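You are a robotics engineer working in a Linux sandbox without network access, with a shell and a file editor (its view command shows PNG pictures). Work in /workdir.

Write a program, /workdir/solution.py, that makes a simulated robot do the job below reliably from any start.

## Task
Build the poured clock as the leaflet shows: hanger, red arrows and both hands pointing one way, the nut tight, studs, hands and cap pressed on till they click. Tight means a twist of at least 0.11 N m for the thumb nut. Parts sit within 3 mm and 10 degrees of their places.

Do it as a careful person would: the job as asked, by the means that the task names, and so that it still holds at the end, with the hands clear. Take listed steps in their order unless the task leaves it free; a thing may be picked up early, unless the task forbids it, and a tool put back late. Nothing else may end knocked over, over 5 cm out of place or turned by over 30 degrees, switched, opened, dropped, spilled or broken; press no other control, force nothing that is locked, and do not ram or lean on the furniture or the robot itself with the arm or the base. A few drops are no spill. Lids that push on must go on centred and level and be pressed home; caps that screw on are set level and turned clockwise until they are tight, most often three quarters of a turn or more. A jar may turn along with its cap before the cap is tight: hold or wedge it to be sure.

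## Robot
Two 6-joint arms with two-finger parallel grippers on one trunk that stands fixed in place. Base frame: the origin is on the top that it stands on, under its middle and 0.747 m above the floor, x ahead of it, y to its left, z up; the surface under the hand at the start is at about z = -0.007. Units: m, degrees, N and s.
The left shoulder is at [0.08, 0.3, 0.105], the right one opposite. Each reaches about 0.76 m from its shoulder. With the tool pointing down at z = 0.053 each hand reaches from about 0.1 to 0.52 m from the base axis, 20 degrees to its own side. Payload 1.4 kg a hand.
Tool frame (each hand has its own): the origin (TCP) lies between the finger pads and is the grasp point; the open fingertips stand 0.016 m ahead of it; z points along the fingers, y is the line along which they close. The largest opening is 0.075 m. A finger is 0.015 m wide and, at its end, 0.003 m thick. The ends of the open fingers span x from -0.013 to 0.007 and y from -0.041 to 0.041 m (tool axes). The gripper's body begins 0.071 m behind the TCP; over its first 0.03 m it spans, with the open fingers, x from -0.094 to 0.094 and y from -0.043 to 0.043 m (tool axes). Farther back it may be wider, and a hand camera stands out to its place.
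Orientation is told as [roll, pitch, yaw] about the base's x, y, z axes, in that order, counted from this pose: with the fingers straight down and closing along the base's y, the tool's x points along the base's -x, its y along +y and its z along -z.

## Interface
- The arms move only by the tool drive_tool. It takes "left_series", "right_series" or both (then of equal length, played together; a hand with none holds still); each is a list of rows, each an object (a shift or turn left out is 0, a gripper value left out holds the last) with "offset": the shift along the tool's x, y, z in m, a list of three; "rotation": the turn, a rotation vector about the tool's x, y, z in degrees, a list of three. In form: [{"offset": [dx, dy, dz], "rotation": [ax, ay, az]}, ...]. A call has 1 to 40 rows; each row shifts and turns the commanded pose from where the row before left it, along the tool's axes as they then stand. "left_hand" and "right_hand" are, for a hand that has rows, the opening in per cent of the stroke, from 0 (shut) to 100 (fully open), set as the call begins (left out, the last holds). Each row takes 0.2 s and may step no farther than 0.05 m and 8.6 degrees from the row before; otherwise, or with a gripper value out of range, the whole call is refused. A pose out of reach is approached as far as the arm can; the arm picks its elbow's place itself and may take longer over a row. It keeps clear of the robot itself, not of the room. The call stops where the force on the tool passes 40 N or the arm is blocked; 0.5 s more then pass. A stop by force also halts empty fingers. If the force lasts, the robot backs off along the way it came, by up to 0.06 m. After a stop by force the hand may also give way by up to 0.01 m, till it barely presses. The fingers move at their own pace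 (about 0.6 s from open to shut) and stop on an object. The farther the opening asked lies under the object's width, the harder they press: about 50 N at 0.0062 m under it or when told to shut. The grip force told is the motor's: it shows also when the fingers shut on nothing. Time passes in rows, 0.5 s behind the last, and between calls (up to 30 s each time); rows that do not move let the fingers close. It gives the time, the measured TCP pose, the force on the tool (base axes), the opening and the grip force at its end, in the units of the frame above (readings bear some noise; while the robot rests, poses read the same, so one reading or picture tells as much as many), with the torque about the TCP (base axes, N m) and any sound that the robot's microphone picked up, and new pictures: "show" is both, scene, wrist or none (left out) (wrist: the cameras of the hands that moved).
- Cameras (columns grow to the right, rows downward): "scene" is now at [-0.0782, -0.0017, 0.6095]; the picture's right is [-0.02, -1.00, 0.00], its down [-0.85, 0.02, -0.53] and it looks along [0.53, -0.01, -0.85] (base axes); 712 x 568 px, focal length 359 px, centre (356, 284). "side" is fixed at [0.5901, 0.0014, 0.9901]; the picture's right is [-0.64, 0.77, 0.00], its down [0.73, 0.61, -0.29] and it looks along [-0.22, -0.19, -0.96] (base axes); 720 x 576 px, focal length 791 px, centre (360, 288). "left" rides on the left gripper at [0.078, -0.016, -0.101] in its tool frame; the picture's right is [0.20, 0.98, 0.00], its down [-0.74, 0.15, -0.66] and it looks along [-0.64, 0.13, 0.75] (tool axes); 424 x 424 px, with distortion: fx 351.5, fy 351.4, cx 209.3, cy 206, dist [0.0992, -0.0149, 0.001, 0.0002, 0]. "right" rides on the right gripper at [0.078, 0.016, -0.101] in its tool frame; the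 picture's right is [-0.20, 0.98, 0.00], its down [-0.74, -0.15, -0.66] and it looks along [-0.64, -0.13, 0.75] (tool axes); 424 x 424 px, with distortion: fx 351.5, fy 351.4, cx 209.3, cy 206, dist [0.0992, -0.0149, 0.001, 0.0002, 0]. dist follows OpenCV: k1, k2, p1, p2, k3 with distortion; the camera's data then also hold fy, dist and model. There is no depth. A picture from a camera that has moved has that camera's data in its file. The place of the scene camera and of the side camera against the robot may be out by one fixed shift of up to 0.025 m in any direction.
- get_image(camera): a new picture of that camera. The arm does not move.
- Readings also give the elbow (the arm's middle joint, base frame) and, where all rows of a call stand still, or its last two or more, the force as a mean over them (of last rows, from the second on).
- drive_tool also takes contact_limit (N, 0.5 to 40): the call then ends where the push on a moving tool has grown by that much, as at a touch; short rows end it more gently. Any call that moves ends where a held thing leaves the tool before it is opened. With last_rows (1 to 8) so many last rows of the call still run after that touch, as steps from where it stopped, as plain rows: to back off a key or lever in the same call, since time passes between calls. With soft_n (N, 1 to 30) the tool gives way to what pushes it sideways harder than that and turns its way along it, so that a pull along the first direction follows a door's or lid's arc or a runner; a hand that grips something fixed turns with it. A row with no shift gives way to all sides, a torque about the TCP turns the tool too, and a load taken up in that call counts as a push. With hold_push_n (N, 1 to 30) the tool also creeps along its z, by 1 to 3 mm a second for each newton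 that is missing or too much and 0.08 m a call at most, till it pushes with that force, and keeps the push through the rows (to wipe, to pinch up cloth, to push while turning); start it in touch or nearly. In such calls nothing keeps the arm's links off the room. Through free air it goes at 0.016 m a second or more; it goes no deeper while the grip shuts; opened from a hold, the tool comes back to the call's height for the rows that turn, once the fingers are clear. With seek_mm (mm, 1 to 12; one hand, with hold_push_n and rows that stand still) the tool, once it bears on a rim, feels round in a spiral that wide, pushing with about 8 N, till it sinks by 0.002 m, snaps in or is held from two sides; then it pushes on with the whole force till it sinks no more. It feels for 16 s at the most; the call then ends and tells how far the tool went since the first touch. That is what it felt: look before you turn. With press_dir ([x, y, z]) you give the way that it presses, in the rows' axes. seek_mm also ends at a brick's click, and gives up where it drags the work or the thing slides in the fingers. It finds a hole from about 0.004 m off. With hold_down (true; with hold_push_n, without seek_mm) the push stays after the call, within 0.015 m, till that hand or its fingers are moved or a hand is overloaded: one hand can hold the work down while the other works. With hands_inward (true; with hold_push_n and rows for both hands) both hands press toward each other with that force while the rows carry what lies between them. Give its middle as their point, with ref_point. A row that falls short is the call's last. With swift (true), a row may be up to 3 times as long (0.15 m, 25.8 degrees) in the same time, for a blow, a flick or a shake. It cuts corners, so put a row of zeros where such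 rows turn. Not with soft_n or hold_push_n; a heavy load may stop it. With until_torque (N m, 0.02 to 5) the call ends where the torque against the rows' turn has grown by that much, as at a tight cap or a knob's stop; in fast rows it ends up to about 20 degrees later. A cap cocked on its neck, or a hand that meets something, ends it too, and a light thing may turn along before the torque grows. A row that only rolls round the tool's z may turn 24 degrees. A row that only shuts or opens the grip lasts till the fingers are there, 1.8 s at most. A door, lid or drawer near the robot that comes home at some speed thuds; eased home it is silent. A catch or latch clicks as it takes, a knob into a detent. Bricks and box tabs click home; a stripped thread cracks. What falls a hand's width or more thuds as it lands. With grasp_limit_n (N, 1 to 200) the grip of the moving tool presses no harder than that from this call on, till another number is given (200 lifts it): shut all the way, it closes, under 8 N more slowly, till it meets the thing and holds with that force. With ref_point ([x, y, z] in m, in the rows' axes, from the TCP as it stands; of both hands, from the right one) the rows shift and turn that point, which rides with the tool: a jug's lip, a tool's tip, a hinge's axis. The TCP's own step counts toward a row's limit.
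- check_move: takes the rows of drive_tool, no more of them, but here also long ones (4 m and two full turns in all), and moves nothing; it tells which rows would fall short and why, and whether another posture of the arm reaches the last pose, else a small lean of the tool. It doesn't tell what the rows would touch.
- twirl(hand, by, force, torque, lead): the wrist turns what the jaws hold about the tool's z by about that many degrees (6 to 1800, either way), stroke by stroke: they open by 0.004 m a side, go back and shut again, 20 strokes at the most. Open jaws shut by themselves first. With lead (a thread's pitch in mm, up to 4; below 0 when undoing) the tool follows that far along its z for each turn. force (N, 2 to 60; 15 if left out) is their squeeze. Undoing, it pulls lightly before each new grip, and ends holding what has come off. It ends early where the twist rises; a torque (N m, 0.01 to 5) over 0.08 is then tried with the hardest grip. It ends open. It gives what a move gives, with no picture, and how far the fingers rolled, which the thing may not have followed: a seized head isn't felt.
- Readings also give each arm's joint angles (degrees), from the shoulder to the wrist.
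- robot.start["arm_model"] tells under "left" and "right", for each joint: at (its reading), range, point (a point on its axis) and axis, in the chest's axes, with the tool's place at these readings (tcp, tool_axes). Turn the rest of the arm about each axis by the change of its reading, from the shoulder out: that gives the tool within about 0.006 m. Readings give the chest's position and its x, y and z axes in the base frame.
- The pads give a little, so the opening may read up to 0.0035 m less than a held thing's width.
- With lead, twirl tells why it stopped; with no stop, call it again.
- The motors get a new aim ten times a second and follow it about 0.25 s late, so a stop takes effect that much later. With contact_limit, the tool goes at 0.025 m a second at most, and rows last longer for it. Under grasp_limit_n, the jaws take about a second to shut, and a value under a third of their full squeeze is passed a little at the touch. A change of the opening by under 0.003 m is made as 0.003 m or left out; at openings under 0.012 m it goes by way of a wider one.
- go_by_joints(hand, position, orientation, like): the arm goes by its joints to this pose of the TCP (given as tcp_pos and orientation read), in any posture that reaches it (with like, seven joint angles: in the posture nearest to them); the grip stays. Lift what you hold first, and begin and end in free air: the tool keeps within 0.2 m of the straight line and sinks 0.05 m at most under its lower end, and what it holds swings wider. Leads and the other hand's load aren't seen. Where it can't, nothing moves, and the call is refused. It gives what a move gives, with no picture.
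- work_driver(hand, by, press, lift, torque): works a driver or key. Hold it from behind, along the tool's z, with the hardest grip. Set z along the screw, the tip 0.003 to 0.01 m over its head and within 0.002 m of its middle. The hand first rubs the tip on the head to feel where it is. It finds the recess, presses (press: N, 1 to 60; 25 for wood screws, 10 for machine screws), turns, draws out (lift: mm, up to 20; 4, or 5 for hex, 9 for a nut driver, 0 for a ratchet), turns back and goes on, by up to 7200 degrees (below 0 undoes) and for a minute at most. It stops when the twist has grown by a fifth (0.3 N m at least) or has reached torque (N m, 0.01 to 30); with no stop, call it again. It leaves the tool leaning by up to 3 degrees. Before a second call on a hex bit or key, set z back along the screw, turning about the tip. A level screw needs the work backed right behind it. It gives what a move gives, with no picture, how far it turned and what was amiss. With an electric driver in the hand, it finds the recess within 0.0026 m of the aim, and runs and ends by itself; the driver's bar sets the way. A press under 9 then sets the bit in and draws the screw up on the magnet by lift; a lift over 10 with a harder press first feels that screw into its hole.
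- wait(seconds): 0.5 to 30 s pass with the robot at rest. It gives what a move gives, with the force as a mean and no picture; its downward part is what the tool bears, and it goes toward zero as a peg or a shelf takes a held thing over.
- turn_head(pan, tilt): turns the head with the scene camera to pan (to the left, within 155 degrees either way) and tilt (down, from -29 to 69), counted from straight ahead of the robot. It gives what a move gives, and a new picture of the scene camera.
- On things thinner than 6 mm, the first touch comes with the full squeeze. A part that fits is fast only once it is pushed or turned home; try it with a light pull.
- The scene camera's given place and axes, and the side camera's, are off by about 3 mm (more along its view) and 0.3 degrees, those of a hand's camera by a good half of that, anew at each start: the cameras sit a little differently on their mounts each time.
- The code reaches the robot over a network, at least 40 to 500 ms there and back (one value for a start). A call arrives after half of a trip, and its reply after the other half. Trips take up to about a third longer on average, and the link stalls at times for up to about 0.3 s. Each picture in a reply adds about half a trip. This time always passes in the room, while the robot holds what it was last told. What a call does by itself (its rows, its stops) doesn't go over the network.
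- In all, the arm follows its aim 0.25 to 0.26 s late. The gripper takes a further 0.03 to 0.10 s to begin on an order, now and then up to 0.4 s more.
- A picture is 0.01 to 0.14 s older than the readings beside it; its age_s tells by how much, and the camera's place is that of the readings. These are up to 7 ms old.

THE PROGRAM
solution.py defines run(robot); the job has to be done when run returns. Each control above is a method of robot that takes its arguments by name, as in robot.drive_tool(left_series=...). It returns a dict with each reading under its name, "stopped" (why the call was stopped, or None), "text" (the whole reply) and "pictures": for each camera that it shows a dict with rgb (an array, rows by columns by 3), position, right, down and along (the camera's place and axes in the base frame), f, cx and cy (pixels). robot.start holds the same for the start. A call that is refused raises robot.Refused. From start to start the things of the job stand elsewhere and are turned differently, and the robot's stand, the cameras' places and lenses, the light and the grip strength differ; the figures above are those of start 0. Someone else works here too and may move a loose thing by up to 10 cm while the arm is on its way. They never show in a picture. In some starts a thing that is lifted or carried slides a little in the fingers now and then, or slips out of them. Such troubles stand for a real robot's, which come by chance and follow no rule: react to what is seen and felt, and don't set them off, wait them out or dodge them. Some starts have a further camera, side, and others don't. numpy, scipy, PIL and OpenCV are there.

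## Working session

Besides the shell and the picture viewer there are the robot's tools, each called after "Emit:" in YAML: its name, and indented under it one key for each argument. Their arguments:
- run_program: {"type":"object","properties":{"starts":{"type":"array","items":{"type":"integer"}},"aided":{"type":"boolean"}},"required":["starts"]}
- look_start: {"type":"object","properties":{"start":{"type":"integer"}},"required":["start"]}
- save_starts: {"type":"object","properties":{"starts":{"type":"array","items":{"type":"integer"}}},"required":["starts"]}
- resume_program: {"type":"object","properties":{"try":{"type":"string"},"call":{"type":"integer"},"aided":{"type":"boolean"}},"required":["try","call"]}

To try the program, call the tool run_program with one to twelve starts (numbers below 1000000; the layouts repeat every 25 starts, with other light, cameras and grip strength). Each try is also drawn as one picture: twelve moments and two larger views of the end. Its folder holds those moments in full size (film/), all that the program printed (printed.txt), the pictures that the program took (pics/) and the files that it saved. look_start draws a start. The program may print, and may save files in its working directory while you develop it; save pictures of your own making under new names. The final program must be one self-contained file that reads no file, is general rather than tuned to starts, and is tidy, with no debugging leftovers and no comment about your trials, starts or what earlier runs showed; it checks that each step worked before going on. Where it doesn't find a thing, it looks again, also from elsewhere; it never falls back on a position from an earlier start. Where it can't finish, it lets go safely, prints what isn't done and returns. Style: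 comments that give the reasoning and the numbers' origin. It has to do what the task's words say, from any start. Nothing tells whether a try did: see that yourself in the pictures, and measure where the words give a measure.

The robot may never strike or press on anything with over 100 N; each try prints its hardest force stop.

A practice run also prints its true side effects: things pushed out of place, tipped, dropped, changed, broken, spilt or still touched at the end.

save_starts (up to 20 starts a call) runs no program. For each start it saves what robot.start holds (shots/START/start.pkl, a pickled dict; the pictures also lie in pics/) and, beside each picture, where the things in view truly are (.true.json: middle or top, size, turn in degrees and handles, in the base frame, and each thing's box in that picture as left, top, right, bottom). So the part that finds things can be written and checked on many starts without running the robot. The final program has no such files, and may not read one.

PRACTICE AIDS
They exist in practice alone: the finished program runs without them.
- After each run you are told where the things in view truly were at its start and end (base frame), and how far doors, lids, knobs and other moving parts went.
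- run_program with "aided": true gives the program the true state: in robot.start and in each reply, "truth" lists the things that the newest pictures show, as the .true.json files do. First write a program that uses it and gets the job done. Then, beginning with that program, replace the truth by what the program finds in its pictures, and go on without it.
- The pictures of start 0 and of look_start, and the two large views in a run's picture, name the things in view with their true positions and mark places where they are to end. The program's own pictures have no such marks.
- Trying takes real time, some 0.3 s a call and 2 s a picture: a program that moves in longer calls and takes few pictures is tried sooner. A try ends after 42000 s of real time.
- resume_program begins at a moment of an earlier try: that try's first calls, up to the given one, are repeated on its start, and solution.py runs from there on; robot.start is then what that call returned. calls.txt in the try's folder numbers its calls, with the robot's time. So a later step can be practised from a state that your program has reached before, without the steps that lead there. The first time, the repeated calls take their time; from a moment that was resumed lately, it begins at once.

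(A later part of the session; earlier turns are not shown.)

```bash
cd /workdir/src; cat j_handling.py
```

```text
# ------------------------------------------------------------------ taking and setting down

GRASP_TOLERANCE = (1.5, 1.5, 1.2)       # about the scatter with which the soft joints come to rest
PUSHES = (2, 8, 14, 20, 25, 29, 32)     # N; push fits take 5 to about 25
MOST_WRIST_TORQUE = 4500                # N mm; it winds the soft wrist up by 26 degrees
# The heights over their seats at which the small parts can catch.
LEDGES = {name: [top - SEATS[name][0] for _, top in SHAFT] for name in ON_BOARD} | {"stud": [4.4]}
TIGHT = 0.16                            # N m; the task asks for 0.11


class Handler(Planner):
    def above(self, arm, tool, height):
        """The tool raised. At the end of the arm's reach it also comes nearer, close to the
        robot it goes ahead, and failing that it rises less."""
        inward = (arm.axis - tool[:2, 3]) / norm(arm.axis - tool[:2, 3])
        drifts = [*np.outer([0, 0.15, 0.3, 0.6], inward), (0.4, 0), (0.9, 0), -0.9 * inward]
        for share, drift in itertools.product((1, 0.7, 0.4), drifts):
            pose = shift(*np.multiply([*drift, share], height)) @ tool
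            joints = arm.joints_at(pose)
            if (joint_room(joints) > DEG and self.walls.crowding(arm, pose[None], 0) < BLOCKED
                    and arm.allows(joints[None])):
                return pose
        return raised(tool, 10)

    def rise(self, arm, straight, more=22):
        clear = self.above(arm, arm.pose, straight + 4)
        arm.follow([*between(arm.pose, clear, 6), *between(clear, self.above(arm, clear, more), 9)],
                   False)

    def expect(self, arm, *things):
        """Looks, and makes sure of these things or of something that lies on them."""
        seen = self.look(arm)
        for thing in things:
            if not any(other is thing or other.rests_on(thing) for other in seen):
                raise Trouble(f"the {thing.name} is not seen where it should be")

    def close_in(self, arm, goal, tolerance):
        """Moves and looks until the tool is within the tolerance of goal(). The joints stick
        and slip, so each try is a new draw; the tolerance widens a little with each."""
        for attempt in range(7):
            arm.move(goal())
            self.look(arm)
            miss = goal()[:3, 3] - arm.pose[:3, 3]
            log("   miss", miss)  #dev
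            if (abs(miss) < np.multiply(tolerance, 1 + 0.12 * attempt)).all():
                return
        if norm(miss) > 4:
            raise Trouble(f"the {arm.name} hand does not get to where it is sent")

    @staticmethod
    def holds(arm, part):
        """The pads give, so the opening reads up to 3.5 mm under the width."""
        return -4.2 < arm.opening - HOLDS[part.name][0] < 2.5

    def shut(self, arm, part, force=200):
        arm.set_opening(0, grasp_limit_n=15 if part.name == "rubber washer" else force)
        if arm.opening > HOLDS[part.name][0]:
            arm.set_opening(0)
        if not self.holds(arm, part):
            raise Trouble(f"the fingers did not close on the {part.name}")

    def grasp(self, part, arm, grip):
        top, gap = self.station_of(part).top, gap_for(part.name)
        self.travel(arm, self.above(arm, part.pose @ grip, max(30, top + 12)), gap + 8)
        self.expect(arm, part.parent if top > 7 else part)      # on the shaft, it stays put
        arm.move(raised(part.pose @ grip, 10), opening=gap)
        self.look(arm)
        self.close_in(arm, lambda: part.pose @ grip, GRASP_TOLERANCE)
        self.shut(arm, part)
        if part.root is not part:
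            part.root.loosen(doubt(0.3, 0, 0, 0.2))
        # The closing pads push the part to their middle and turn its faces along theirs.
        local = part.within(arm)
        across, middle = local[Y, :3], np.array([*grip[:2, 3] * (part.name == "hanger"),
                                                 max(0, HOLDS[part.name][1])])
        face = np.round(across) if part.name in ("movement", "hanger") else across * [1, 1, 0]
        part.hand_over(arm, shift(*middle - across * (local @ [*middle, 1])[Y])
                       @ twist([0, 0, 0, *np.cross(face / norm(face), across)]) @ shift(*-middle))
        part.loosen(doubt(0.4, 0.25, 1, 1))
        arm.held = part

    def take(self, part, arm, grip):
        top = self.station_of(part).top
        self.grasp(part, arm, grip)
        self.rise(arm, top)
        self.look(arm)
        log("   in hand", untwist(grip @ part.within(arm)) * [1, 1, 1, 57, 57, 57])  #dev

    @staticmethod
    def rocking(dial):
        """The dial's rim is taken with the hand pitched, and the closing fingers rock it up
        over the puck's far edge, 113 mm away. Gives the shift with which the hand follows."""
        normal = dial[:3, Z]
        sine = norm(normal[:2])
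        return 113 * np.r_[normal[:2] / sine * (1 - normal[Z]), sine] - RIM_DROP * normal

    def take_dial(self, dial, arm, grip):
        self.travel(arm, dial.pose @ grip @ shift(z=-RIM_WAY), gap_for("dial"))
        self.expect(arm, dial)
        self.close_in(arm, lambda: dial.pose @ grip @ shift(z=10 - RIM_WAY), 2)
        self.close_in(arm, lambda: dial.pose @ grip, 1.8)
        normal = grip[:3, Y] * np.sign(grip[Z, Y])
        ahead = turn(Z, np.arctan2(normal[Y], normal[X]))
        dial.put(arm, inv(grip) @ ahead @ rim_tip(np.arccos(normal[Z])) @ inv(ahead), doubt(3, 0.7, 1, 2.5))
        arm.held = dial
        half = shift(*self.rocking(dial.pose) / 2)
        start = arm.pose
        arm.move(half @ start, 10, opening=14)
        arm.move(half @ half @ start, 10, opening=0, grasp_limit_n=200)     # before it can slide off
        self.shut(arm, dial)
        self.kit["puck"].loosen(doubt(2))
        self.rise(arm, 0)
        self.look(arm)

    def lower(self, arm, station, place):
        """Feeds the held part down to place(). The holes have tenths of a millimetre to spare,
        less than the arm can aim; so a part that catches is eased in, or lifted and set again."""
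        part, bias = arm.held, np.zeros(3)

        def tool(height):
            return shift(*bias) @ raised(place(), height) @ inv(part.within(arm))

        def offset():
            self.look(arm)
            log("   off", (part.pose - place())[:3, 3])  #dev
            return (part.pose - place())[:3, 3]

        self.close_in(arm, lambda: tool(station.top + 5), (1.2, 1.2, 2.5))
        off, caught = (part.pose - place())[:3, 3], False
        for _ in range(16):
            target = max(station.aim, off[Z] - (6 if caught else 9))
            heights = np.arange(target, off[Z] + 4 * caught, 2.5)[::-1]
            if caught:
                heights = [off[Z] + 5] * 2 + [*heights]
            arm.follow([tool(height) for height in heights], False)
            off = offset()
            bias = np.clip(bias - 0.3 * off * [1, 1, 0], -2.5, 2.5)
            caught, ledge = off[Z] > target + 3, off[Z]
            # If it looks centred, the error lies along the line of sight.
            sight = (part.pose - arm.camera.pose)[:3, 3]
            ways = [sight, -sight] if norm(off[:2]) < 0.8 else [-off, off] if norm(off[:2]) < 2 else [-off]
            for way in ways:
                if caught and off[Z] > station.end and not arm.clicked:
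                    self.ease_in(arm, np.arctan2(way[Y], way[X]))
                    log("   off ~")  #dev
                    off = offset()
                    caught = off[Z] > ledge - 1.5
            if off[Z] <= station.end and target < station.aim + 2 or arm.clicked:
                if norm(off[:2]) > (4 if part.name in KNOBS + ("movement",) else 8):
                    raise Trouble(f"the {part.name} went down beside its place")
                return
            # A picture tells little of a small part's distance; the edge that it rests on does.
            miss = min(np.subtract(LEDGES.get(part.name, [99]), off[Z]), key=abs)
            if caught and station.is_seat and abs(miss) < 2.8:
                part.hand_over(arm, inv(part.pose) @ shift(*miss * sight[Z] * sight / (sight @ sight)) @ part.pose)
                log("   off ledge", round(miss, 1))  #dev
        raise Trouble(f"the {part.name} does not go into its place")

    @staticmethod
    def ease_in(arm, heading):
        """Slides a part over the edge it has caught on, tipped so that one side dips in and
        stops it at the right place, and levels it there. A peg dips its front, a ring its back."""
        part = arm.held
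        if part.name == "movement":             # corner first
            corner = yaw_of(part.pose) + np.pi / 4
            heading = corner + np.pi / 2 * round((heading - corner) / (np.pi / 2))
        ahead, across = turn(Z, heading)[:3, :2].T
        tip = (4 if part.name in ("movement", "stud") else -4) * DEG
        force, tipped, twisted = np.array([[0, 0.7, 1.4, 1.8, 1.8, 1.4, 1.2, 1.2, 1.2, 1.2, 0.5, 0],
                                           [0.6, 1, 1, 1, 1, 0.5, 0, 0, 0, 0, 0, 0],
                                           [0, 0, 0, 0, 0, 2, 2, 0.7, -0.7, -2, 0, 0]])[..., None]
        arm.push(part.pose[:3, 3], force * ahead - [0, 0, 4], tipped * tip * across + twisted * [0, 0, DEG])

    def press(self, arm):
        """Pushes the held part down with a slight wobble, ever harder, until it clicks."""
        wobble = 1.2 * DEG * np.array([[1, 0, 0], [0, 1, 0], [-1, 0, 0], [0, -1, 0], [0, 0, 0]])
        point, start, force = arm.held.pose[:3, 3], arm.joints, 2
        # The studs' holes lie outside the holder's posts, so the clock would tip. A push toward
        # the middle sets the movement against the far bracket, where friction then locks it.
        inward = 3.5 / 60 * (self.kit["dial"].pose[:3, 3] - point) * [1, 1, 0]
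        lever = norm((link_poses(arm.side, start)[3][:3, 3] - point)[:2])
        for harder in PUSHES:
            if not arm.clicked and harder * lever < MOST_WRIST_TORQUE:
                forces = inward - np.outer(np.linspace(force, harder, 5), [0, 0, 1])
                arm.push(point, forces, wobble, start)
                force = harder
        log("   press", force, arm.clicked, round(lever))  #dev
        arm.push(point, np.outer(np.linspace(force, 0, 5), [0, 0, -1]), start=start)
        if arm.clicked:
            self.done.append(arm.held)

    def put(self, arm, station, local):
        part = arm.held
        if not station:
            raise Trouble(f"the {part.name} can't be set down as it is held")

        if part.name == "dial" and not station.is_seat:
            local = shift(*self.rocking(local)) @ local

        def place():
            return station.parent.pose @ local

        self.travel(arm, self.above(arm, raised(place(), station.top + 6) @ inv(part.within(arm)), 14))
        self.expect(arm, *[] if station.parent is self.table else [station.parent.root])
        arm.clicked = False
        self.lower(arm, station, place)
        if station.is_seat and part.name in PRESSED:
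            self.press(arm)
        self.let_go(arm, station)

    def let_go(self, arm, station):
        part, arm.held = arm.held, None
        part.hand_over(station.parent)
        if part.name != "dial":
            arm.set_opening(gap_for(part.name) + 2)
            self.rise(arm, station.top, 28)
        else:
            if station.is_seat:
                arm.set_opening(29)     # the lower finger just clears the holder's posts
            else:
                half, start = shift(*self.rocking(part.pose) / -2), arm.pose
                arm.move(half @ start, 8, free=False)
                arm.move(half @ half @ start, 8, free=False, opening=14)
                arm.set_opening(gap_for("dial"))
            self.back_out(arm)
            self.rise(arm, 0, 50)
        self.settle(part, station, arm)

    @staticmethod
    def back_out(arm):
        """Draws the lower finger from under the dial; if it rose, it would lever the clock up."""
        arm.move(shift(*-RIM_WAY * arm.pose[:2, Z] / norm(arm.pose[:2, Z]), -1) @ arm.pose, 6, free=False)

    def settle(self, part, station, arm):
        """Finds where a part that was let go of has come to rest: in place, or caught over it."""
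        spin = turn(Z, yaw_of(inv(station.local) @ part.local @ inv(station.lying)))
        yaw = 0 if part.name in ROUND and station.is_seat else 3
        caught = station.parent, part.local, doubt(1, 2, 3, yaw)
        part.put(station.parent, station.local @ spin @ station.lying,
                 doubt(0.35 if station.top else 2, 0.3, 0.3, yaw, station.lying))
        part.root.loosen(doubt(0.3, 0, 0, 0.2, part.root.local))
        if station.is_seat and part.name.endswith("washer"):
            self.look(arm)              # it was seen going down round the shaft, and can't leave it
        elif not self.confirm(part, arm):
            if not (self.last and self.try_poses(self.last, part, [caught])[0] > 0):
                raise Trouble(f"the {part.name} is not seen where it was set down")

    def strokes(self, point, opening, without):
        """The arm that can turn farthest about the vertical through a point, and its tool's
        poses about that point, counter-clockwise and 8 degrees apart."""
        best = 0, None, None
        for arm in self.arms:
            relief = self.relief(arm, without)
            for lean in (0, 10, -10, 20, 30, 40):
                tools = turn(Z, np.arange(0, 720, 8) * DEG) @ pinch(1.5, lean * DEG)
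                cost = self.awkwardness(arm, relief, shift(*point) @ tools, opening, 8)
                ends = np.flatnonzero(np.isinf(cost))
                for first, last in zip(ends + 1, ends[1:]):
                    merit = (1 / (1 + 0.1 * cost[first:last])).sum()
                    if last - first > 3 and merit > best[0]:
                        best = merit, arm, tools[first:last]
        if not best[0]:
            raise Trouble("no hand can turn there")
        return best[1:]

    def align_dial(self, least):
        """Turns the loose dial on the shaft with the open fingertips, unless its arrow is
        between that angle and 6 degrees counter-clockwise of the movement's. Gives the angle."""
        dial, movement = self.kit["dial"], self.kit["movement"]
        for attempt in range(4):
            angle = yaw_of(dial.within(movement))
            log("   spin", round(angle / DEG, 1)), log_truth(dial)  #dev
            if least < angle < 6 * DEG:
                break
            arm, tools = self.strokes(raised(dial.pose, 5)[:3, 3], 72, [dial])
            span = 8 * DEG * (len(tools) - 2)
            # The fingers slip a little, so each try goes farther.
            swing = np.clip(2 * DEG - angle - np.sign(angle) * (1 + 2 * attempt) * DEG, -span, span)
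            first = turn(Z, -swing / 2) @ tools[len(tools) // 2]

            def tool(height=5):
                return shift(*raised(dial.pose, 5 + height)[:3, 3]) @ first

            self.travel(arm, self.above(arm, tool(0), 45), 72)
            self.expect(arm, dial)
            self.close_in(arm, tool, (1.5, 1.5, 2.5))
            arm.move(tool(-3), 3)
            top, force = raised(dial.pose, 5)[:3, 3], [0, 0, -7]
            arm.push(top, np.outer([0.5, 1, 1], force))         # now both fingers bear
            angles = np.r_[np.linspace(0, swing, 3 + int(abs(swing) / (6 * DEG))), [swing] * 3]
            shares = [1] * (len(angles) - 2) + [0.5, 0]
            arm.push(top, np.outer(shares, force), np.outer(angles, [0, 0, 1]))
            dial.hand_over(dial.parent, turn(Z, 0.7 * swing))
            dial.loosen(doubt(yaw=5))
            self.rise(arm, 30)
            if not self.confirm(dial):
                raise Trouble("the dial's arrow is not seen")
        if abs(angle := yaw_of(dial.within(movement))) > 7 * DEG:
            raise Trouble("the dial does not follow the fingers")
        return angle

    def tighten(self):
        """Screws the nut down in strokes about the true vertical, until two strokes in a row
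        end on its torque. It has 6 mm to go with a pitch of 1 mm."""
        nut, movement, dial = (self.kit[name] for name in ("thumb nut", "movement", "dial"))
        gap = gap_for(nut.name)
        arm, tools = self.strokes(raised(movement.pose, NUT_DOWN + 3.5)[:3, 3], gap, [nut])
        turned, stops, back, limit = 0, 0, None, -4.5 * DEG

        def grips(height):
            return shift(*raised(nut.pose, 3.5 + height)[:3, 3]) @ tools

        while turned < 12 * 360:
            if back is None:
                self.travel(arm, self.above(arm, grips(0)[-1], 35), gap)
            else:
                arm.follow([*between(arm.pose, grips(6)[back]), *grips(6)[back:]], False)
            self.expect(arm, movement.root)
            drift, height = yaw_of(dial.within(movement)), nut.within(movement)[Z, 3] - NUT_DOWN
            log("   stroke", turned, stops, f"height {height:.1f} drift {drift / DEG:.1f}"), log_truth(nut, dial)  #dev
            if stops >= 2 and height < 1.5:
                return self.rise(arm, 30)
            if drift < limit and not stops and height > 0.5:    # the loose dial creeps along
                self.rise(arm, 30)
                limit = min(limit, self.align_dial(-2 * DEG) - DEG)
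                turned, back = turned + 200, None
                continue
            self.close_in(arm, lambda: grips(0)[-1], (1.5, 1.5, 1.5))
            self.shut(arm, nut, 7)      # slowly: a jerk would turn the movement under the dial
            arm.drive([arm.aim], 0, grasp_limit_n=200)
            # A light push starts the thread; near the end short rows keep the stop gentle.
            way = grips(-4 if height > 4.5 else -2.5)[::-1]
            if height < 1.5:
                way = np.concatenate([between(*ends, turn_step=4.5 * DEG) for ends in zip(way, way[1:])])
            try:
                arm.follow(way, False, until_torque=TIGHT)
                stops = 0
            except Stopped as stop:
                stops += "torque" in str(stop)
            arm.set_opening(gap)
            back = norm(tools[:, :3, :3] - arm.pose[:3, :3], axis=(1, 2)).argmin()
            angle = 8 * (len(tools) - 1 - back)
            turned += max(angle, 100)
            nut.hand_over(movement, shift(z=-np.clip(height, 0, angle / 360)))
            nut.loosen(doubt(0.05, 0.3))
            dial.loosen(doubt(0.1, 0, 0, 1))
            movement.loosen(doubt(0.3, 0, 0, 0.3))
        raise Trouble("the thumb nut does not get tight")
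```

```bash
cd /workdir/src; cat k_job.py
```

```text
# ------------------------------------------------------------------ the job

class Job(Handler):
    def is_home(self, part):
        """Whether the part sits in its seat, within about half of what the task allows."""
        for seat in self.seats(part):
            error = inv(seat.local) @ part.within(seat.parent)
            if part.name == "thumb nut":            # anywhere on the thread
                error[Z, 3] = max(error[Z, 3], 0)
            if (norm(error[:3, 3]) < 2 and tilt_of(error) < 6 * DEG and part.parent is seat.parent
                    and (part.name in ROUND + ("dial",) or abs(yaw_of(error)) < 4 * DEG)):
                return True
        return False

    def carry(self, part):
        """Brings the part to its seat, or one station nearer to it."""
        seats = self.seats(part)
        if isinstance(part.parent, Arm):
            arm, stations = part.parent, seats
        else:
            if abs(part.pose[Z, Z]) < 0.5:
                self.tell_ends(part)
            stations, cost, arm, grip = self.plan(part, seats)
            if cost == np.inf:
                raise Trouble(f"no hand can take the {part.name}")
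            self.failed.append((arm, part.pose @ grip))
            (self.take_dial if part.name == "dial" else self.take)(part, arm, grip)
            self.failed.clear()
            log_truth(part), checkpoint(self, "held " + part.name)  #dev
        station, local = self.choose_place(arm, stations)
        if not station:
            station, local = self.choose_place(arm, self.plan(part, seats, detour=True)[0])
        self.put(arm, station, local)
        if station.is_seat and part.name in PRESSED and part not in self.done:
            self.press_again(part, station)
        log_truth(part), checkpoint(self, "put " + part.name)  #dev

    def press_again(self, part, seat):
        """The grip in which the part came was too slanted or too deep to press it home."""
        _, cost, arm, grip = self.plan(part, [seat])
        if cost < np.inf:
            self.grasp(part, arm, raised(grip, 0.7))
            arm.clicked = False
            self.press(arm)
        if part not in self.done:
            raise Trouble(f"the {part.name} did not click")
        self.let_go(arm, seat)

    def withdraw(self):
        """Gets the hands out of whatever they were doing."""
        for arm in self.arms:
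            if arm.held and not self.holds(arm, arm.held):
                print(f"the {arm.held.name} has left the fingers")
                part, arm.held = arm.held, None
                parent, z = self.support(part.pose[:3, 3], part)
                pose = upright(part.pose)
                pose[Z, 3] = z
                part.put(parent, inv(parent.pose) @ pose, doubt(6, 0.3, 0.5, 10))
            if not self.is_parked(arm):
                with contextlib.suppress(Stopped):
                    if not arm.held:
                        arm.set_opening(arm.opening + 12)
                        if abs(arm.pose[Z, Y]) > 0.7 and norm(self.kit["dial"].middle - arm.pose[:3, 3]) < 100:
                            self.back_out(arm)
                    self.rise(arm, 35)

    def mount(self, part):
        troubles = 0
        for _ in range(14):
            try:
                if self.unsure:
                    self.withdraw()
                    self.locate(self.kit["holder"])
                    if not isinstance(part.parent, Arm) and part not in self.done:
                        self.locate(part)
                    self.unsure = False
                if part in self.done:
                    return
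                if part.name in PRESSED or not self.is_home(part):
                    self.carry(part)
                    continue
                if part.name == "dial":
                    self.align_dial(-2 * DEG)
                elif part.name == "thumb nut":
                    self.tighten()
                self.done.append(part)
            except Trouble as trouble:
                print(trouble)
                log("TROUBLE", trouble)  #dev
                self.unsure, troubles = True, troubles + 1
                checkpoint(self, "trouble")  #dev
                if troubles > 6:
                    break
                if troubles > DEV.patience: break  #dev
        raise Trouble(f"the {part.name} could not be put in its place")

    def clear_hands(self):
        """Sets down what a hand still holds, and takes both hands out of the way."""
        with contextlib.suppress(Trouble):
            self.withdraw()
            for arm in self.arms:
                if arm.held:
                    rests = self.rests(arm.held, self.seats(arm.held)[0])
                    self.put(arm, *self.choose_place(arm, rests))
        for arm in self.arms:
            with contextlib.suppress(Trouble):
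                if arm.held:
                    arm.held = None
                    self.withdraw()
                self.park(arm)

    def build(self):
        parts = [thing for name in SEATS for thing in self.things if thing.name == name]
        try:
            if self.kit["holder"].parent: self.survey = int  #dev
            self.survey()
            checkpoint(self, "surveyed")  #dev
            for part in parts:
                if part.name == DEV.until: break  #dev
                self.unsure |= not part.parent
                self.mount(part)
        except Trouble as trouble:
            print(f"Stopping: {trouble}.")
        self.clear_hands()
        left = [part.name for part in parts if part not in self.done]
        print("Not done: " + ", ".join(left) if left else "The clock is built.")


def run(robot):
    Job(robot).build()
```

```bash
cd /workdir/src; cat i_planning.py g_motion.py
```

```text
# ------------------------------------------------------------------ choosing grips

# For each part: its width between the pads, and the height on it at which it is held.
HOLDS = {"movement": (56, 10.5), "hanger": (22, -1.2), "rubber washer": (24, -0.3),
         "dial": (5, 2.5), "steel washer": (20, -1), "thumb nut": (22.5, 3), "stud": (12, 11),
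         "hour hand": (15, 3.5), "minute hand": (15, 4.8), "cap": (12, 6)}
TURNS = turn(Z, np.arange(0, 360, 10) * DEG)
REGRASP = 4                             # the cost of setting a part down to take it anew
RIM_WAY = 38                            # the fingers come at the dial's rim from this far
RIM_DROP = 9.5                          # and this far over it, to keep the lower one off the table


def gap_for(name):
    """The opening with which the fingers go round a part."""
    return HOLDS[name][0] + (27 if name == "dial" else 11)


def pinch(height, leans):
    """Tool poses that have a point of the z axis 3.5 mm inside the fingers' lowest corner."""
    point = np.zeros(np.shape(leans) + (6,))
    point[..., X], point[..., Z] = np.clip(1.5 + 3 * np.sin(2 * leans), -0.5, 4), FINGER[0, 0] - 3.5
    tools = leaning(0, leans) @ twist(-point)
    tools[..., Z, 3] += height + 2 * np.cos(leans)
    return tools


def grips(name):
    """Tool poses in a part's axes, and their costs when turned about its axis by TURNS."""
    if name == "dial":
        # It is wider than the stroke, so it is pinched at its rim with the hand on its side.
        skews, sides = grid((-20, 0, 20, 35), (-1, 1)).T
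        tools = (shift(-68, 0, 2.5) @ leaning(-skews * sides * DEG, np.pi / 2)
                 @ turn(Z, sides * np.pi / 2))
        return tools, np.outer(((skews - 4) / 25) ** 2, np.ones(len(TURNS)))
    tools = pinch(HOLDS[name][1], np.r_[-40:40:4, 40:66:2] * DEG)
    ways = np.zeros(len(TURNS))
    if name in KNOBS:
        # One that has fallen over is taken and set down with the hand leaning opposite ways.
        # The fingertips' corners then have to stay within both its side and its end.
        leans = np.outer([-1, 1], np.r_[42:66:3, 70:125:10, 129:151:3, 165]).ravel() * DEG
        over = leaning(0, leans)
        corners = apply(over, np.array([[-4, 0, 16.5], [7, 0, 16.5]]))
        over[:, X, 3] = np.sign(leans) * (5.2 - abs(corners[..., X]).max(1))
        over[:, Z, 3] = np.where(abs(leans) < 95 * DEG, HOLDS[name][1] - 4.5 - corners[..., Z].min(1),
                                 SHAPES[name].corners[:, Z].max() - 1 - corners[..., Z].max(1))
        return np.r_[tools, over], np.repeat([0, 2], [len(tools), len(over)])[:, None] + ways
    if name == "movement":
        ways[np.arange(len(TURNS)) % 9 > 0] = np.inf
    elif name == "hanger":              # by its edges, beside the hole or clear of the movement
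        ways[1:] = np.inf
        places = [shift(y=y) @ TURNS[way] for y in (4, 41) for way in (9, 27)]
        return (np.concatenate([place @ tools for place in places]),
                np.repeat([0, 0, 1.5, 1.5], len(tools))[:, None] + ways)
    elif name.endswith("hand"):         # one finger would stand over the blade
        ways = 1.2 * (abs(TURNS[:, 0, 0]) > 0.6)
    return tools, np.tile(ways, (len(tools), 1))


def rim_tip(angle):
    return shift(-75) @ turn(Y, angle) @ shift(75, 0, RIM_DROP)


def attitudes(name, taking):
    """How a grip may be tipped against a part that lies free, with the costs. The closing
    pads then tip the part likewise."""
    if name == "dial":                  # so steep that the gripper's body clears the table
        return [(rim_tip(angle), (2 * angle) ** 4) for angle in DEG * np.arange(13, 36, 3)]
    options, middle = [(np.eye(4), 0)], HOLDS[name][1]
    if taking and middle < 3.5:         # off its pedestal, the fingers can't reach below it
        options.append((shift(z=3.5 - middle), 14 if middle < -0.5 else 6))
    if taking and name in PRESSED + ("thumb nut",):     # rolled a little, the hand reaches farther
        options += [(shift(z=middle) @ turn(X, angle * DEG) @ shift(z=abs(angle) / 20 - middle),
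                     3 + (angle / 16) ** 2) for angle in np.r_[-32:0:8, 8:33:8]]
    return options


def on_blade(part, tools):
    """Whether an open finger would stand on the blade of a clock hand."""
    if not part.name.endswith("hand"):
        return False
    x, y, z = np.moveaxis(apply(tools, finger_points(gap_for(part.name))[:24]), -1, 0)
    return ((abs(x) < 6) & (y > 6) & (z < 1.2)).any(-1)


def topples(lying):
    """A knob that is to lie on its side may be let go of on its edge; it settles by itself."""
    return [(inv(lying) @ shift(z=6 + abs(angle) / 10) @ turn(Y, angle * DEG) @ shift(z=-6) @ lying,
             abs(angle) / 12) for angle in range(-24, 25, 12)]


class Station:
    """A place where a part is taken up or set down, turned by any of TURNS. The part has to
    go straight up or down below the height top, and is let go of under the height end;
    the hand makes for the height aim."""

    def __init__(self, parent, local, tips, top=0.0, end=1.2, aim=-2.0, lying=np.eye(4)):
        self.parent, self.local, self.lying = parent, local, lying
        self.top, self.end, self.aim = top, end, aim
        self.tips, self.tip_costs = (np.array(each) for each in zip(*tips))
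        self.poses = local @ TURNS @ lying
        # The hand's heading for [way of the grip, turn of the part].
        steps = np.arange(len(TURNS))
        self.heading = (steps[:, None] * (lying[Z, Z] > 0.5) + steps) % len(TURNS)
        self.barred = np.zeros(len(TURNS))          # inf where the part can't lie so
        self.onward = np.zeros(len(TURNS))          # the cost of the rest of its way
        self.is_seat = False


class Planner(Finder):
    def awkwardness(self, arm, relief, tools, gap, lift, spare=3 * DEG):
        """Cost of working at these tool poses and up to lift over them; inf if impossible."""
        flat = tools.reshape(-1, 4, 4)
        cost = np.full(len(flat), np.inf)
        # Where the camera or the gripper's back would be under the table, nothing else counts.
        backs = apply(flat, np.array([[100, 0, -90], [-93, 0, -71]]))[..., Z].min(1)
        some = np.flatnonzero(backs > self.table.pose[Z, 3])
        joints = arm.joints_at(np.array([flat[some], raised(flat[some], lift)]))
        room = np.minimum(joint_room(joints), np.nan_to_num(joints[..., 2]) - STRAIGHT).min(0)
        fine = room > spare
        if fine.any():
            flat, joints, room = flat[some[fine]], joints[0, fine], room[fine]
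            crowding = relief.crowding(arm, flat, gap)
            cost[some[fine]] = (np.where(crowding >= BLOCKED, np.inf, 0.7 * crowding)
                                + 4 * np.exp((STRAIGHT - joints[:, 2]) / (16 * DEG))
                                + 2 * np.exp(-room / (5 * DEG)) + 0.1 * (joints[:, 4:] ** 2).sum(1)
                                + 2 * (1 + flat[:, Z, Z]))
        return cost.reshape(tools.shape[:-2])

    def station_costs(self, arm, relief, part, station, tools, spare=3 * DEG):
        """Costs of the grips at a station as [grip, heading, tip]."""
        low = (station.end if station.top else 0) + 2.5 * (part is arm.held)
        tools = raised(station.parent.pose @ station.poses[:, None] @ station.tips
                       @ tools[:, None, None], low)
        gap = gap_for(part.name)
        cost = self.awkwardness(arm, relief, tools, gap, station.top + 10 - low, spare)
        if part.name == "dial":
            cost = np.maximum(cost, self.awkwardness(arm, relief, tools @ shift(z=-RIM_WAY),
                                                     gap, 20, spare))
        return cost + station.tip_costs

    def station_of(self, part):
        """Where the part is now."""
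        top = 50 if part.name == "dial" else 0 if part.root is part else 7
        on_movement = part.within(self.kit["movement"])[:3, 3]
        if part.name != "movement" and norm(on_movement[:2]) < 6:
            top = SHAFT[-1][1] - on_movement[Z]
        return Station(part, np.eye(4), attitudes(part.name, True), top, 0)

    def free_spots(self, part):
        """Clear places on the table: between the arms, and in easy reach of each."""
        relief, floor = self.relief(self.arms[0], [part]), self.table.pose[Z, 3]
        room = Relief.CELL * cv2.distanceTransform(np.uint8(relief.heights[0] < floor + 1),
                                                   cv2.DIST_L2, 5)[::5, ::5]
        points = Relief.ORIGIN + 5 * Relief.CELL * np.argwhere(room >= 0)
        room = room.ravel() - norm(part.shape.corners[:, :2], axis=1).max()
        merit, spots = np.where(room > 15, np.minimum(room, 80), -np.inf), []
        for wish in [(280, 0)] * 2 + [(330, 330), (330, -330)] * 2:
            best = np.argmax(merit - 0.25 * norm(points - wish, axis=1))
            spots.append(points[best])
            merit[norm(points - points[best], axis=1) < 110] = -np.inf
        return spots

    def rests(self, part, seat):
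        """Where the part can be set down on its way, to be taken with another grip or hand."""
        tips = attitudes(part.name, False)
        if part.name == "dial":
            return [Station(self.table, raised(self.kit["puck"].within(self.table), 35), tips, 0, 3)]
        if part.name == "hanger":       # it can't be taken off the table, and won't lie on a post
            rest = Station(seat.parent, seat.local, tips, seat.top, seat.end, seat.aim)
            rest.barred[abs(TURNS[:, 0, :2]).max(1) < 0.9] = np.inf
            return [rest]
        if part.name.endswith("washer"):
            return [Station(self.kit["board"], shift(*ON_BOARD[part.name][:2], 18), tips, 7, 3, 0)]
        ways = resting_poses(part)[:1 if tilt_of(part.pose) < 0.7 and part.root.parent is self.table else 2]
        ways = [(ways[0], tips)] + [(lying, topples(lying)) for way in ways[1:]
                                    for lying in (way, way @ turn(Z, np.pi))]
        return [Station(self.table, shift(*spot), tips, lying=lying)
                for spot in self.free_spots(part) for lying, tips in ways]

    def plan(self, part, seats, detour=False):
        """The stations on the part's way with their onward costs, by value iteration, and
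        the best first grip as its cost, its arm and its pose in the part's axes."""
        tools, own = grips(part.name)
        reliefs = [self.relief(arm, [part]) for arm in self.arms]

        def costs(station):             # [arm, grip, heading, tip]
            return np.array([self.station_costs(arm, relief, part, station, tools)
                             for arm, relief in zip(self.arms, reliefs)])

        def carried():                  # [arm, grip, way]
            return own + np.min([(table + station.onward).min(-1)
                                 for station, table in tables.items()], 0)

        here = self.station_of(part)
        poses = TURNS[:, None] @ here.tips @ tools[:, None, None]
        first = costs(here) + np.where(on_blade(part, poses), np.inf, 0)
        tables = {seat: costs(seat).min(-1)[..., seat.heading] for seat in seats}
        if detour or (first + carried()[..., None]).min() > first.min() + REGRASP + 4:
            rests = self.rests(part, seats[0])
            for rest in rests:
                rest.onward[:] = np.inf
                tables[rest] = costs(rest).min(-1)[..., rest.heading]
            for _ in range(3):
                onward = REGRASP + carried()[..., None]
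                for rest in rests:
                    rest.onward = rest.barred + (tables[rest] + onward).min((0, 1, 2))
        total = first + carried()[..., None]

        def likeness(pose):
            return np.exp(-(norm(poses[..., :3, :3] - pose[:3, :3], axis=(3, 4)) / 0.4) ** 2)

        for arm, tool in self.failed:
            total[self.arms.index(arm)] += 3 * likeness(inv(part.pose) @ tool)
        for tries in range(200):        # near the robot, its own check has the last word
            side, grip, way, tip = np.unravel_index(total.argmin(), total.shape)
            arm, pose = self.arms[side], poses[grip, way, tip]
            if total.min() == np.inf or isinstance(part.parent, Arm):
                break
            self.make_way_for(arm)
            around = [shift(*step) for step in circle(12 if tries < 20 else 4, corners=4)] + [shift(z=11)]
            before = shift(z=-RIM_WAY * (part.name == "dial"))
            if arm.allows(arm.joints_at(np.r_[[part.pose @ pose @ before], around @ part.pose @ pose])):
                break
            total[side] += likeness(pose)
            total[side, grip, way, tip] = np.inf
        log("plan", part.name, self.arms[side].name, "lean", round(tilt_of(tools[grip] @ DOWN) / DEG), "way", way, "tip", tip, "cost", total.min().round(1), "pick", first.min().round(1), len(tables), "stations")  #dev
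        return list(tables), total.min(), arm, pose

    def choose_place(self, arm, stations):
        """The best station for the held part as it truly sits in the fingers, and the pose
        in the axes of the station's parent to which it is brought."""
        part = arm.held
        grip, relief = inv(part.within(arm)), self.relief(arm)
        ahead = -grip[:2, 3] if part.name == "dial" else [grip[Y, Y], -grip[X, Y]]
        way = round(np.arctan2(ahead[Y], ahead[X]) / (10 * DEG)) % len(TURNS)
        best = np.inf, None, None
        for station in stations:
            heading = station.heading[way]
            cost = station.onward[:, None] + self.station_costs(
                arm, relief, part, station, (TURNS[-way] @ grip)[None], 0.3 * DEG)[0, heading]
            step, tip = np.unravel_index(cost.argmin(), cost.shape)
            if cost.min() < best[0]:
                best = (cost.min(), station,
                        station.poses[heading[step]] @ station.tips[tip] @ TURNS[-way])
        return best[1:]

    def seats(self, part):
        """Where the part belongs; a stud may go into any free hole."""
        z, *heights = SEATS[part.name]
        level = [(turn(Y, 10 * DEG * (part.name == "dial")), 0)]    # as tipped as its hole allows
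        if part.name == "movement":
            seats = [Station(self.kit["holder"], shift(z=z), level, 6.2, *heights)]
        elif part.name == "stud":
            holes = [TURNS[k] @ shift(0, 60, z) for k in (0, 9, 18, 27)]
            taken = [stud.local[:2, 3] for stud in self.studs if stud in self.done]
            seats = [Station(self.kit["dial"], hole, level, 4.6, *heights) for hole in holes
                     if all(norm(hole[:2, 3] - other) > 10 for other in taken)]
        else:
            # Screwing the nut down drags these two clockwise by a few degrees.
            ahead = turn(Z, {"hanger": 2, "dial": 3}.get(part.name, 0) * DEG)
            seats = [Station(self.kit["movement"], shift(z=z) @ ahead, level, SHAFT[-1][1] - z, *heights)]
        for seat in seats:
            seat.is_seat = True
            seat.onward[1:] = 0 if part.name in ROUND else np.inf
        return seats
# ------------------------------------------------------------------ moving about

BLOCKED = 100                           # the crowding of a pose that touches something


class Relief:
    """Height maps of the obstacles, grown by three margins: the least for the fingers, the
    least for the rest of the arm, and a comfortable one."""

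    MARGINS = (1.2, 6, 16)
    ORIGIN, CELL, SIZE = np.array([-350, -950]), 2.0, np.array([700, 950])

    def __init__(self, floor):
        self.heights = np.stack([np.full(self.SIZE, floor + margin, np.float32)
                                 for margin in (0.2, 4, 12)])

    def add(self, shape, pose, extra=0.0):
        for planes, corners in shape.solids:
            cells = (apply(pose, corners)[:, :2] - self.ORIGIN) / self.CELL
            planes = np.float32(planes @ inv(pose))
            slope = np.where(abs(planes[:, 2]) < 1e-5, 1e-5, planes[:, 2])
            for heights, margin in zip(self.heights, np.add(self.MARGINS, extra)):
                pad = margin / self.CELL + 2
                low = np.clip(cells.min(0) - pad, 0, self.SIZE).astype(int)
                high = np.clip(cells.max(0) + pad, 0, self.SIZE).astype(int)
                xs, ys = (np.float32(np.arange(low[k], high[k]) * self.CELL + self.ORIGIN[k])
                          for k in (X, Y))
                level = (float(margin) - planes[:, 3] - xs[:, None, None] * planes[:, 0]
                         - ys[:, None] * planes[:, 1]) / slope
                top, bottom = level[..., slope > 0].min(2), level[..., slope < 0].max(2)
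                window = heights[low[0]:high[0], low[1]:high[1]]
                np.maximum(window, top, out=window, where=top > bottom)

    def height(self, points, margin):
        cells = np.clip(np.nan_to_num(points[..., :2] - self.ORIGIN) / self.CELL + 0.5,
                        0, self.SIZE - 1).astype(int)
        return self.heights[margin, cells[..., 0], cells[..., 1]]

    def touches(self, points, margin):
        return (points[..., 2] < self.height(points, margin)).any(-1)

    def crowding(self, arm, tools, opening, load=None):
        """For tool poses: 0 with room to spare, up to 7 with little, or BLOCKED."""
        joints = joints_for(arm.side, tools)
        fingers = finger_points(opening)
        fingers = apply(tools, fingers if load is None else np.r_[fingers, load])
        body = apply(tools, body_points(arm.side, opening))
        rest = np.concatenate([body, arm_points(arm.side, joints)], -2)
        # The robot may refuse to fold its gripper nearer than 62 mm to its upper arm's axis.
        near = apply(inv(link_poses(arm.side, np.nan_to_num(joints))[1]),
                     np.concatenate([body, fingers[..., ::12, :]], -2))
        near[..., Z] -= np.clip(near[..., Z], 0, 264)
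        near = norm(near, axis=-1).min(-1)
        folded = (near < 62) | (joints[..., 2] + joints[..., 3] > 208 * DEG)
        return np.where(self.touches(fingers, 0) | self.touches(rest, 1) | (near < 42), BLOCKED,
                        self.touches(fingers, 1) + 5 * folded + self.touches(rest, 2))


def leaning(yaw, lean):
    """Tool axes with the fingers leaning from straight down toward the direction yaw. With a
    lean above 0 the camera is on the low side."""
    return turn(Z, yaw) @ turn(Y, -np.asarray(lean)) @ DOWN


def raised(pose, height):
    return shift(z=height) @ pose


class Mover(World):
    """Brings the arms from place to place without touching anything."""

    def __init__(self, robot):
        super().__init__(robot)
        self.walls = Relief(-np.inf)
        self.last = None                # the newest picture of a hand camera

    def robot_shape(self, resting=None):
        """The head's pole, both arms' feet and their plates, and an arm resting over its foot."""
        parts = [(circle(96, corners=12), 60), (box(-110, 30, -30, 30), 700)]
        for arm in self.arms:
            y = arm.axis[Y]
            parts += [(box(20, 100, y - 110, y + 110), 20), (circle(96, *arm.axis, 12), 140)]
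            parts += [(circle(120, 45, y, 8), 700), (circle(136, *arm.axis, 16), 200)] * (arm is resting)
        shape = Shape(99)
        for outline, top in parts:
            shape.solid(np.r_[at_height(outline, -20), at_height(outline, top)])
        return shape

    def relief(self, arm=None, without=()):
        relief = Relief(self.table.pose[2, 3])
        for thing, pose in self.placed().items():
            if thing not in without and thing.rests_on(self.table):
                relief.add(thing.shape, pose, 6 * (thing.name == "leaflet"))
        if arm:
            relief.add(self.robot_shape(self.arms[arm.side > 0]), np.eye(4))
            np.maximum(relief.heights, self.walls.heights, out=relief.heights)
        return relief

    def note_walls(self, pictures):
        """The green top stands in a corner, with walls behind the leaflet and to its right."""
        points = [apply(thing.pose, thing.shape.corners) for thing in self.placed()]
        for picture in pictures:
            green = cv2.morphologyEx(np.uint8(picture.layers[0][..., TABLE] > 0.6) & picture.clear,
                                     cv2.MORPH_OPEN, np.ones((7, 7)))
            _, labels, stats, _ = cv2.connectedComponentsWithStats(green)
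            green = (green > 0) & (stats[labels, cv2.CC_STAT_AREA] > 1500)
            points.append(picture.on_level(np.argwhere(green)[::3, ::-1], self.table.pose[2, 3]))
        points = np.concatenate(points)[:, :2]
        sides = ConvexHull(points[norm(points, axis=1) < 1500]).equations
        xs, ys = (np.arange(Relief.SIZE[k]) * Relief.CELL + Relief.ORIGIN[k] for k in (X, Y))
        leaflet = self.kit["leaflet"]
        corner = leaflet.pose[:2, :2].sum(1) if leaflet.parent else np.array([1, -0.5])
        room = np.full(Relief.SIZE, np.inf)
        for nx, ny, offset in sides[sides[:, :2] @ corner > -0.5]:
            room = np.minimum(room, -nx * xs[:, None] - ny * ys - offset)
        room[(abs(xs[:, None] - 110) < 220) & (abs(abs(ys) - ARM_Y) < 70)] = 99     # the parked arms
        self.walls.heights = np.float32([np.where(room < margin, 2000, -np.inf) for margin in (12, 15, 35)])

    def route(self, arm, goal, opening):
        """Joint postures to the goal by the lowest arch that is clear, and whether one is."""
        relief, best = self.relief(arm), None
        load = arm.load
        for arch, wrist in itertools.product((0, 0.12, 0.25, 0.45, 0.7, 1), (0, 1)):
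            share = arch * np.array([0, 1, 1, wrist, wrist, 0])
            knots = [arm.aim, *(end + share * (PARKED - end) for end in (arm.aim, goal)), goal]
            way = np.concatenate([np.linspace(a, b, 80) for a, b in zip(knots, knots[1:])])
            tools = arm.tool_at(way)
            # Rows may be 50 mm and 8.6 degrees long; count the way in a little less than that.
            swing = Rotation.from_matrix(np.swapaxes(tools[:-1, :3, :3], 1, 2) @ tools[1:, :3, :3])
            rows = np.r_[0, np.cumsum(np.maximum(norm(np.diff(tools[:, :3, 3], axis=0), axis=1) / 36,
                                                 swing.magnitude() / (7 * DEG)) + 1e-9)]
            crowding = relief.crowding(arm, tools[1::2], opening, load) @ np.diff(rows)[::2]
            if crowding < 1.2 * BLOCKED and not arm.allows(way[np.searchsorted(
                    rows, np.linspace(min(0.5, rows[-1]), rows[-1], 30))]):
                crowding += 1.2 * BLOCKED
            if best is None or crowding + 0.05 * rows[-1] < best[0]:
                best = crowding + 0.05 * rows[-1], crowding, way, rows
            if crowding < 0.1:
                break
        _, crowding, way, rows = best
        log(f"  route arch {arch} crowding {crowding:.1f} rows {rows[-1]:.1f}") if crowding > 0.1 else 0  #dev
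        steps = np.linspace(0, rows[-1], int(rows[-1]) + 2)[1:]
        way = np.transpose([np.interp(steps, rows, angles) for angles in way.T])
        return way, crowding < 1.2 * BLOCKED

    @staticmethod
    def is_parked(arm):
        return abs(arm.aim - PARKED).max() < 2 * DEG

    def park(self, arm):
        if not self.is_parked(arm):
            arm.drive(self.route(arm, PARKED, arm.opening)[0])

    def make_way_for(self, arm):
        """Only one arm is out over the table at a time."""
        self.park(self.arms[arm.side > 0])

    def travel(self, arm, tool, opening=None):
        self.make_way_for(arm)
        goal = arm.joints_at(tool)
        if joint_room(goal) < -DEG:
            raise Trouble(f"a pose is out of the {arm.name} arm's reach")
        for _ in range(2):
            way, clear = self.route(arm, goal, max(arm.opening, opening or 0))
            if clear:
                arm.trim = np.zeros(6)
                return arm.drive([*way, goal], opening)
            self.park(arm)
        raise NoWay(f"there is no clear way for the {arm.name} arm")

    def look(self, arm):
        self.last = self.picture(arm)
        return self.observe(self.last)

    def viewpoint(self, arm, point, distance, slant, roll, across):
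        """Cost and pose of the tool that shows the point above the gap between the fingers,
        seen at about that slant from straight above, with the wrist rolled about so far, and
        with the line of sight square to the direction across."""
        sight = (arm.camera.local @ [0, -0.25 * distance, 0.97 * distance, 1])[:3]
        yaws, leans = grid(np.arange(0, 360, 10), np.arange(-25, 56, 8)).T * DEG
        tools = shift(*point) @ leaning(yaws, leans) @ shift(*-sight)
        joints = arm.joints_at(tools)
        fine = joint_room(joints) > 2 * DEG
        if not fine.any():
            return np.inf, None
        tools, joints = tools[fine], joints[fine]
        # The arm may not be calibrated yet, so it must also be clear 20 mm lower down.
        relief = self.relief(arm)
        crowding = relief.crowding(arm, raised(tools, -20), STROKE, arm.load)
        sights = ((tools @ arm.camera.local)[:, :3, 3] - point) / distance
        if distance < 200:              # a small thing must be seen down to its foot
            rays = point + sights[:, None] * np.c_[12:120:3] - [0, 0, 6]
            crowding += 3 * (rays[..., Z] < relief.height(rays, 0)).any(1)
        cost = (np.where(crowding >= BLOCKED, np.inf, 0.3 * crowding) + 0.5 * abs(joints[:, 4])
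                + 2 * abs(leans[fine] + 27 * DEG - slant * DEG) + 0.5 * abs(joints[:, 5] - roll * DEG)
                + 6 * (sights @ across) ** 2)
        return cost.min(), tools[cost.argmin()]

    def view(self, point, distance, slant=35, roll=0.0, arms=None, across=(0, 0, 0)):
        """Looks at a point with the hand camera that gets there best. Gives what it saw."""
        self.last = None
        for farther in (0, 30, 70, 150, 260) if distance < 350 else (0, -50, -100, -160):
            offers = [(*self.viewpoint(arm, point, distance + farther, slant, roll, across), arm)
                      for arm in arms or self.arms]
            # An arm that is out already is sooner there; one that holds a part sees less.
            cost, tool, arm = min(offers, key=lambda offer: offer[0] + 2 * bool(offer[2].held)
                                  + 0.4 * self.is_parked(offer[2]))
            if cost < np.inf:
                with contextlib.suppress(NoWay):
                    self.travel(arm, tool, None if arm.held else STROKE)
                    return self.look(arm)
        return set()
```

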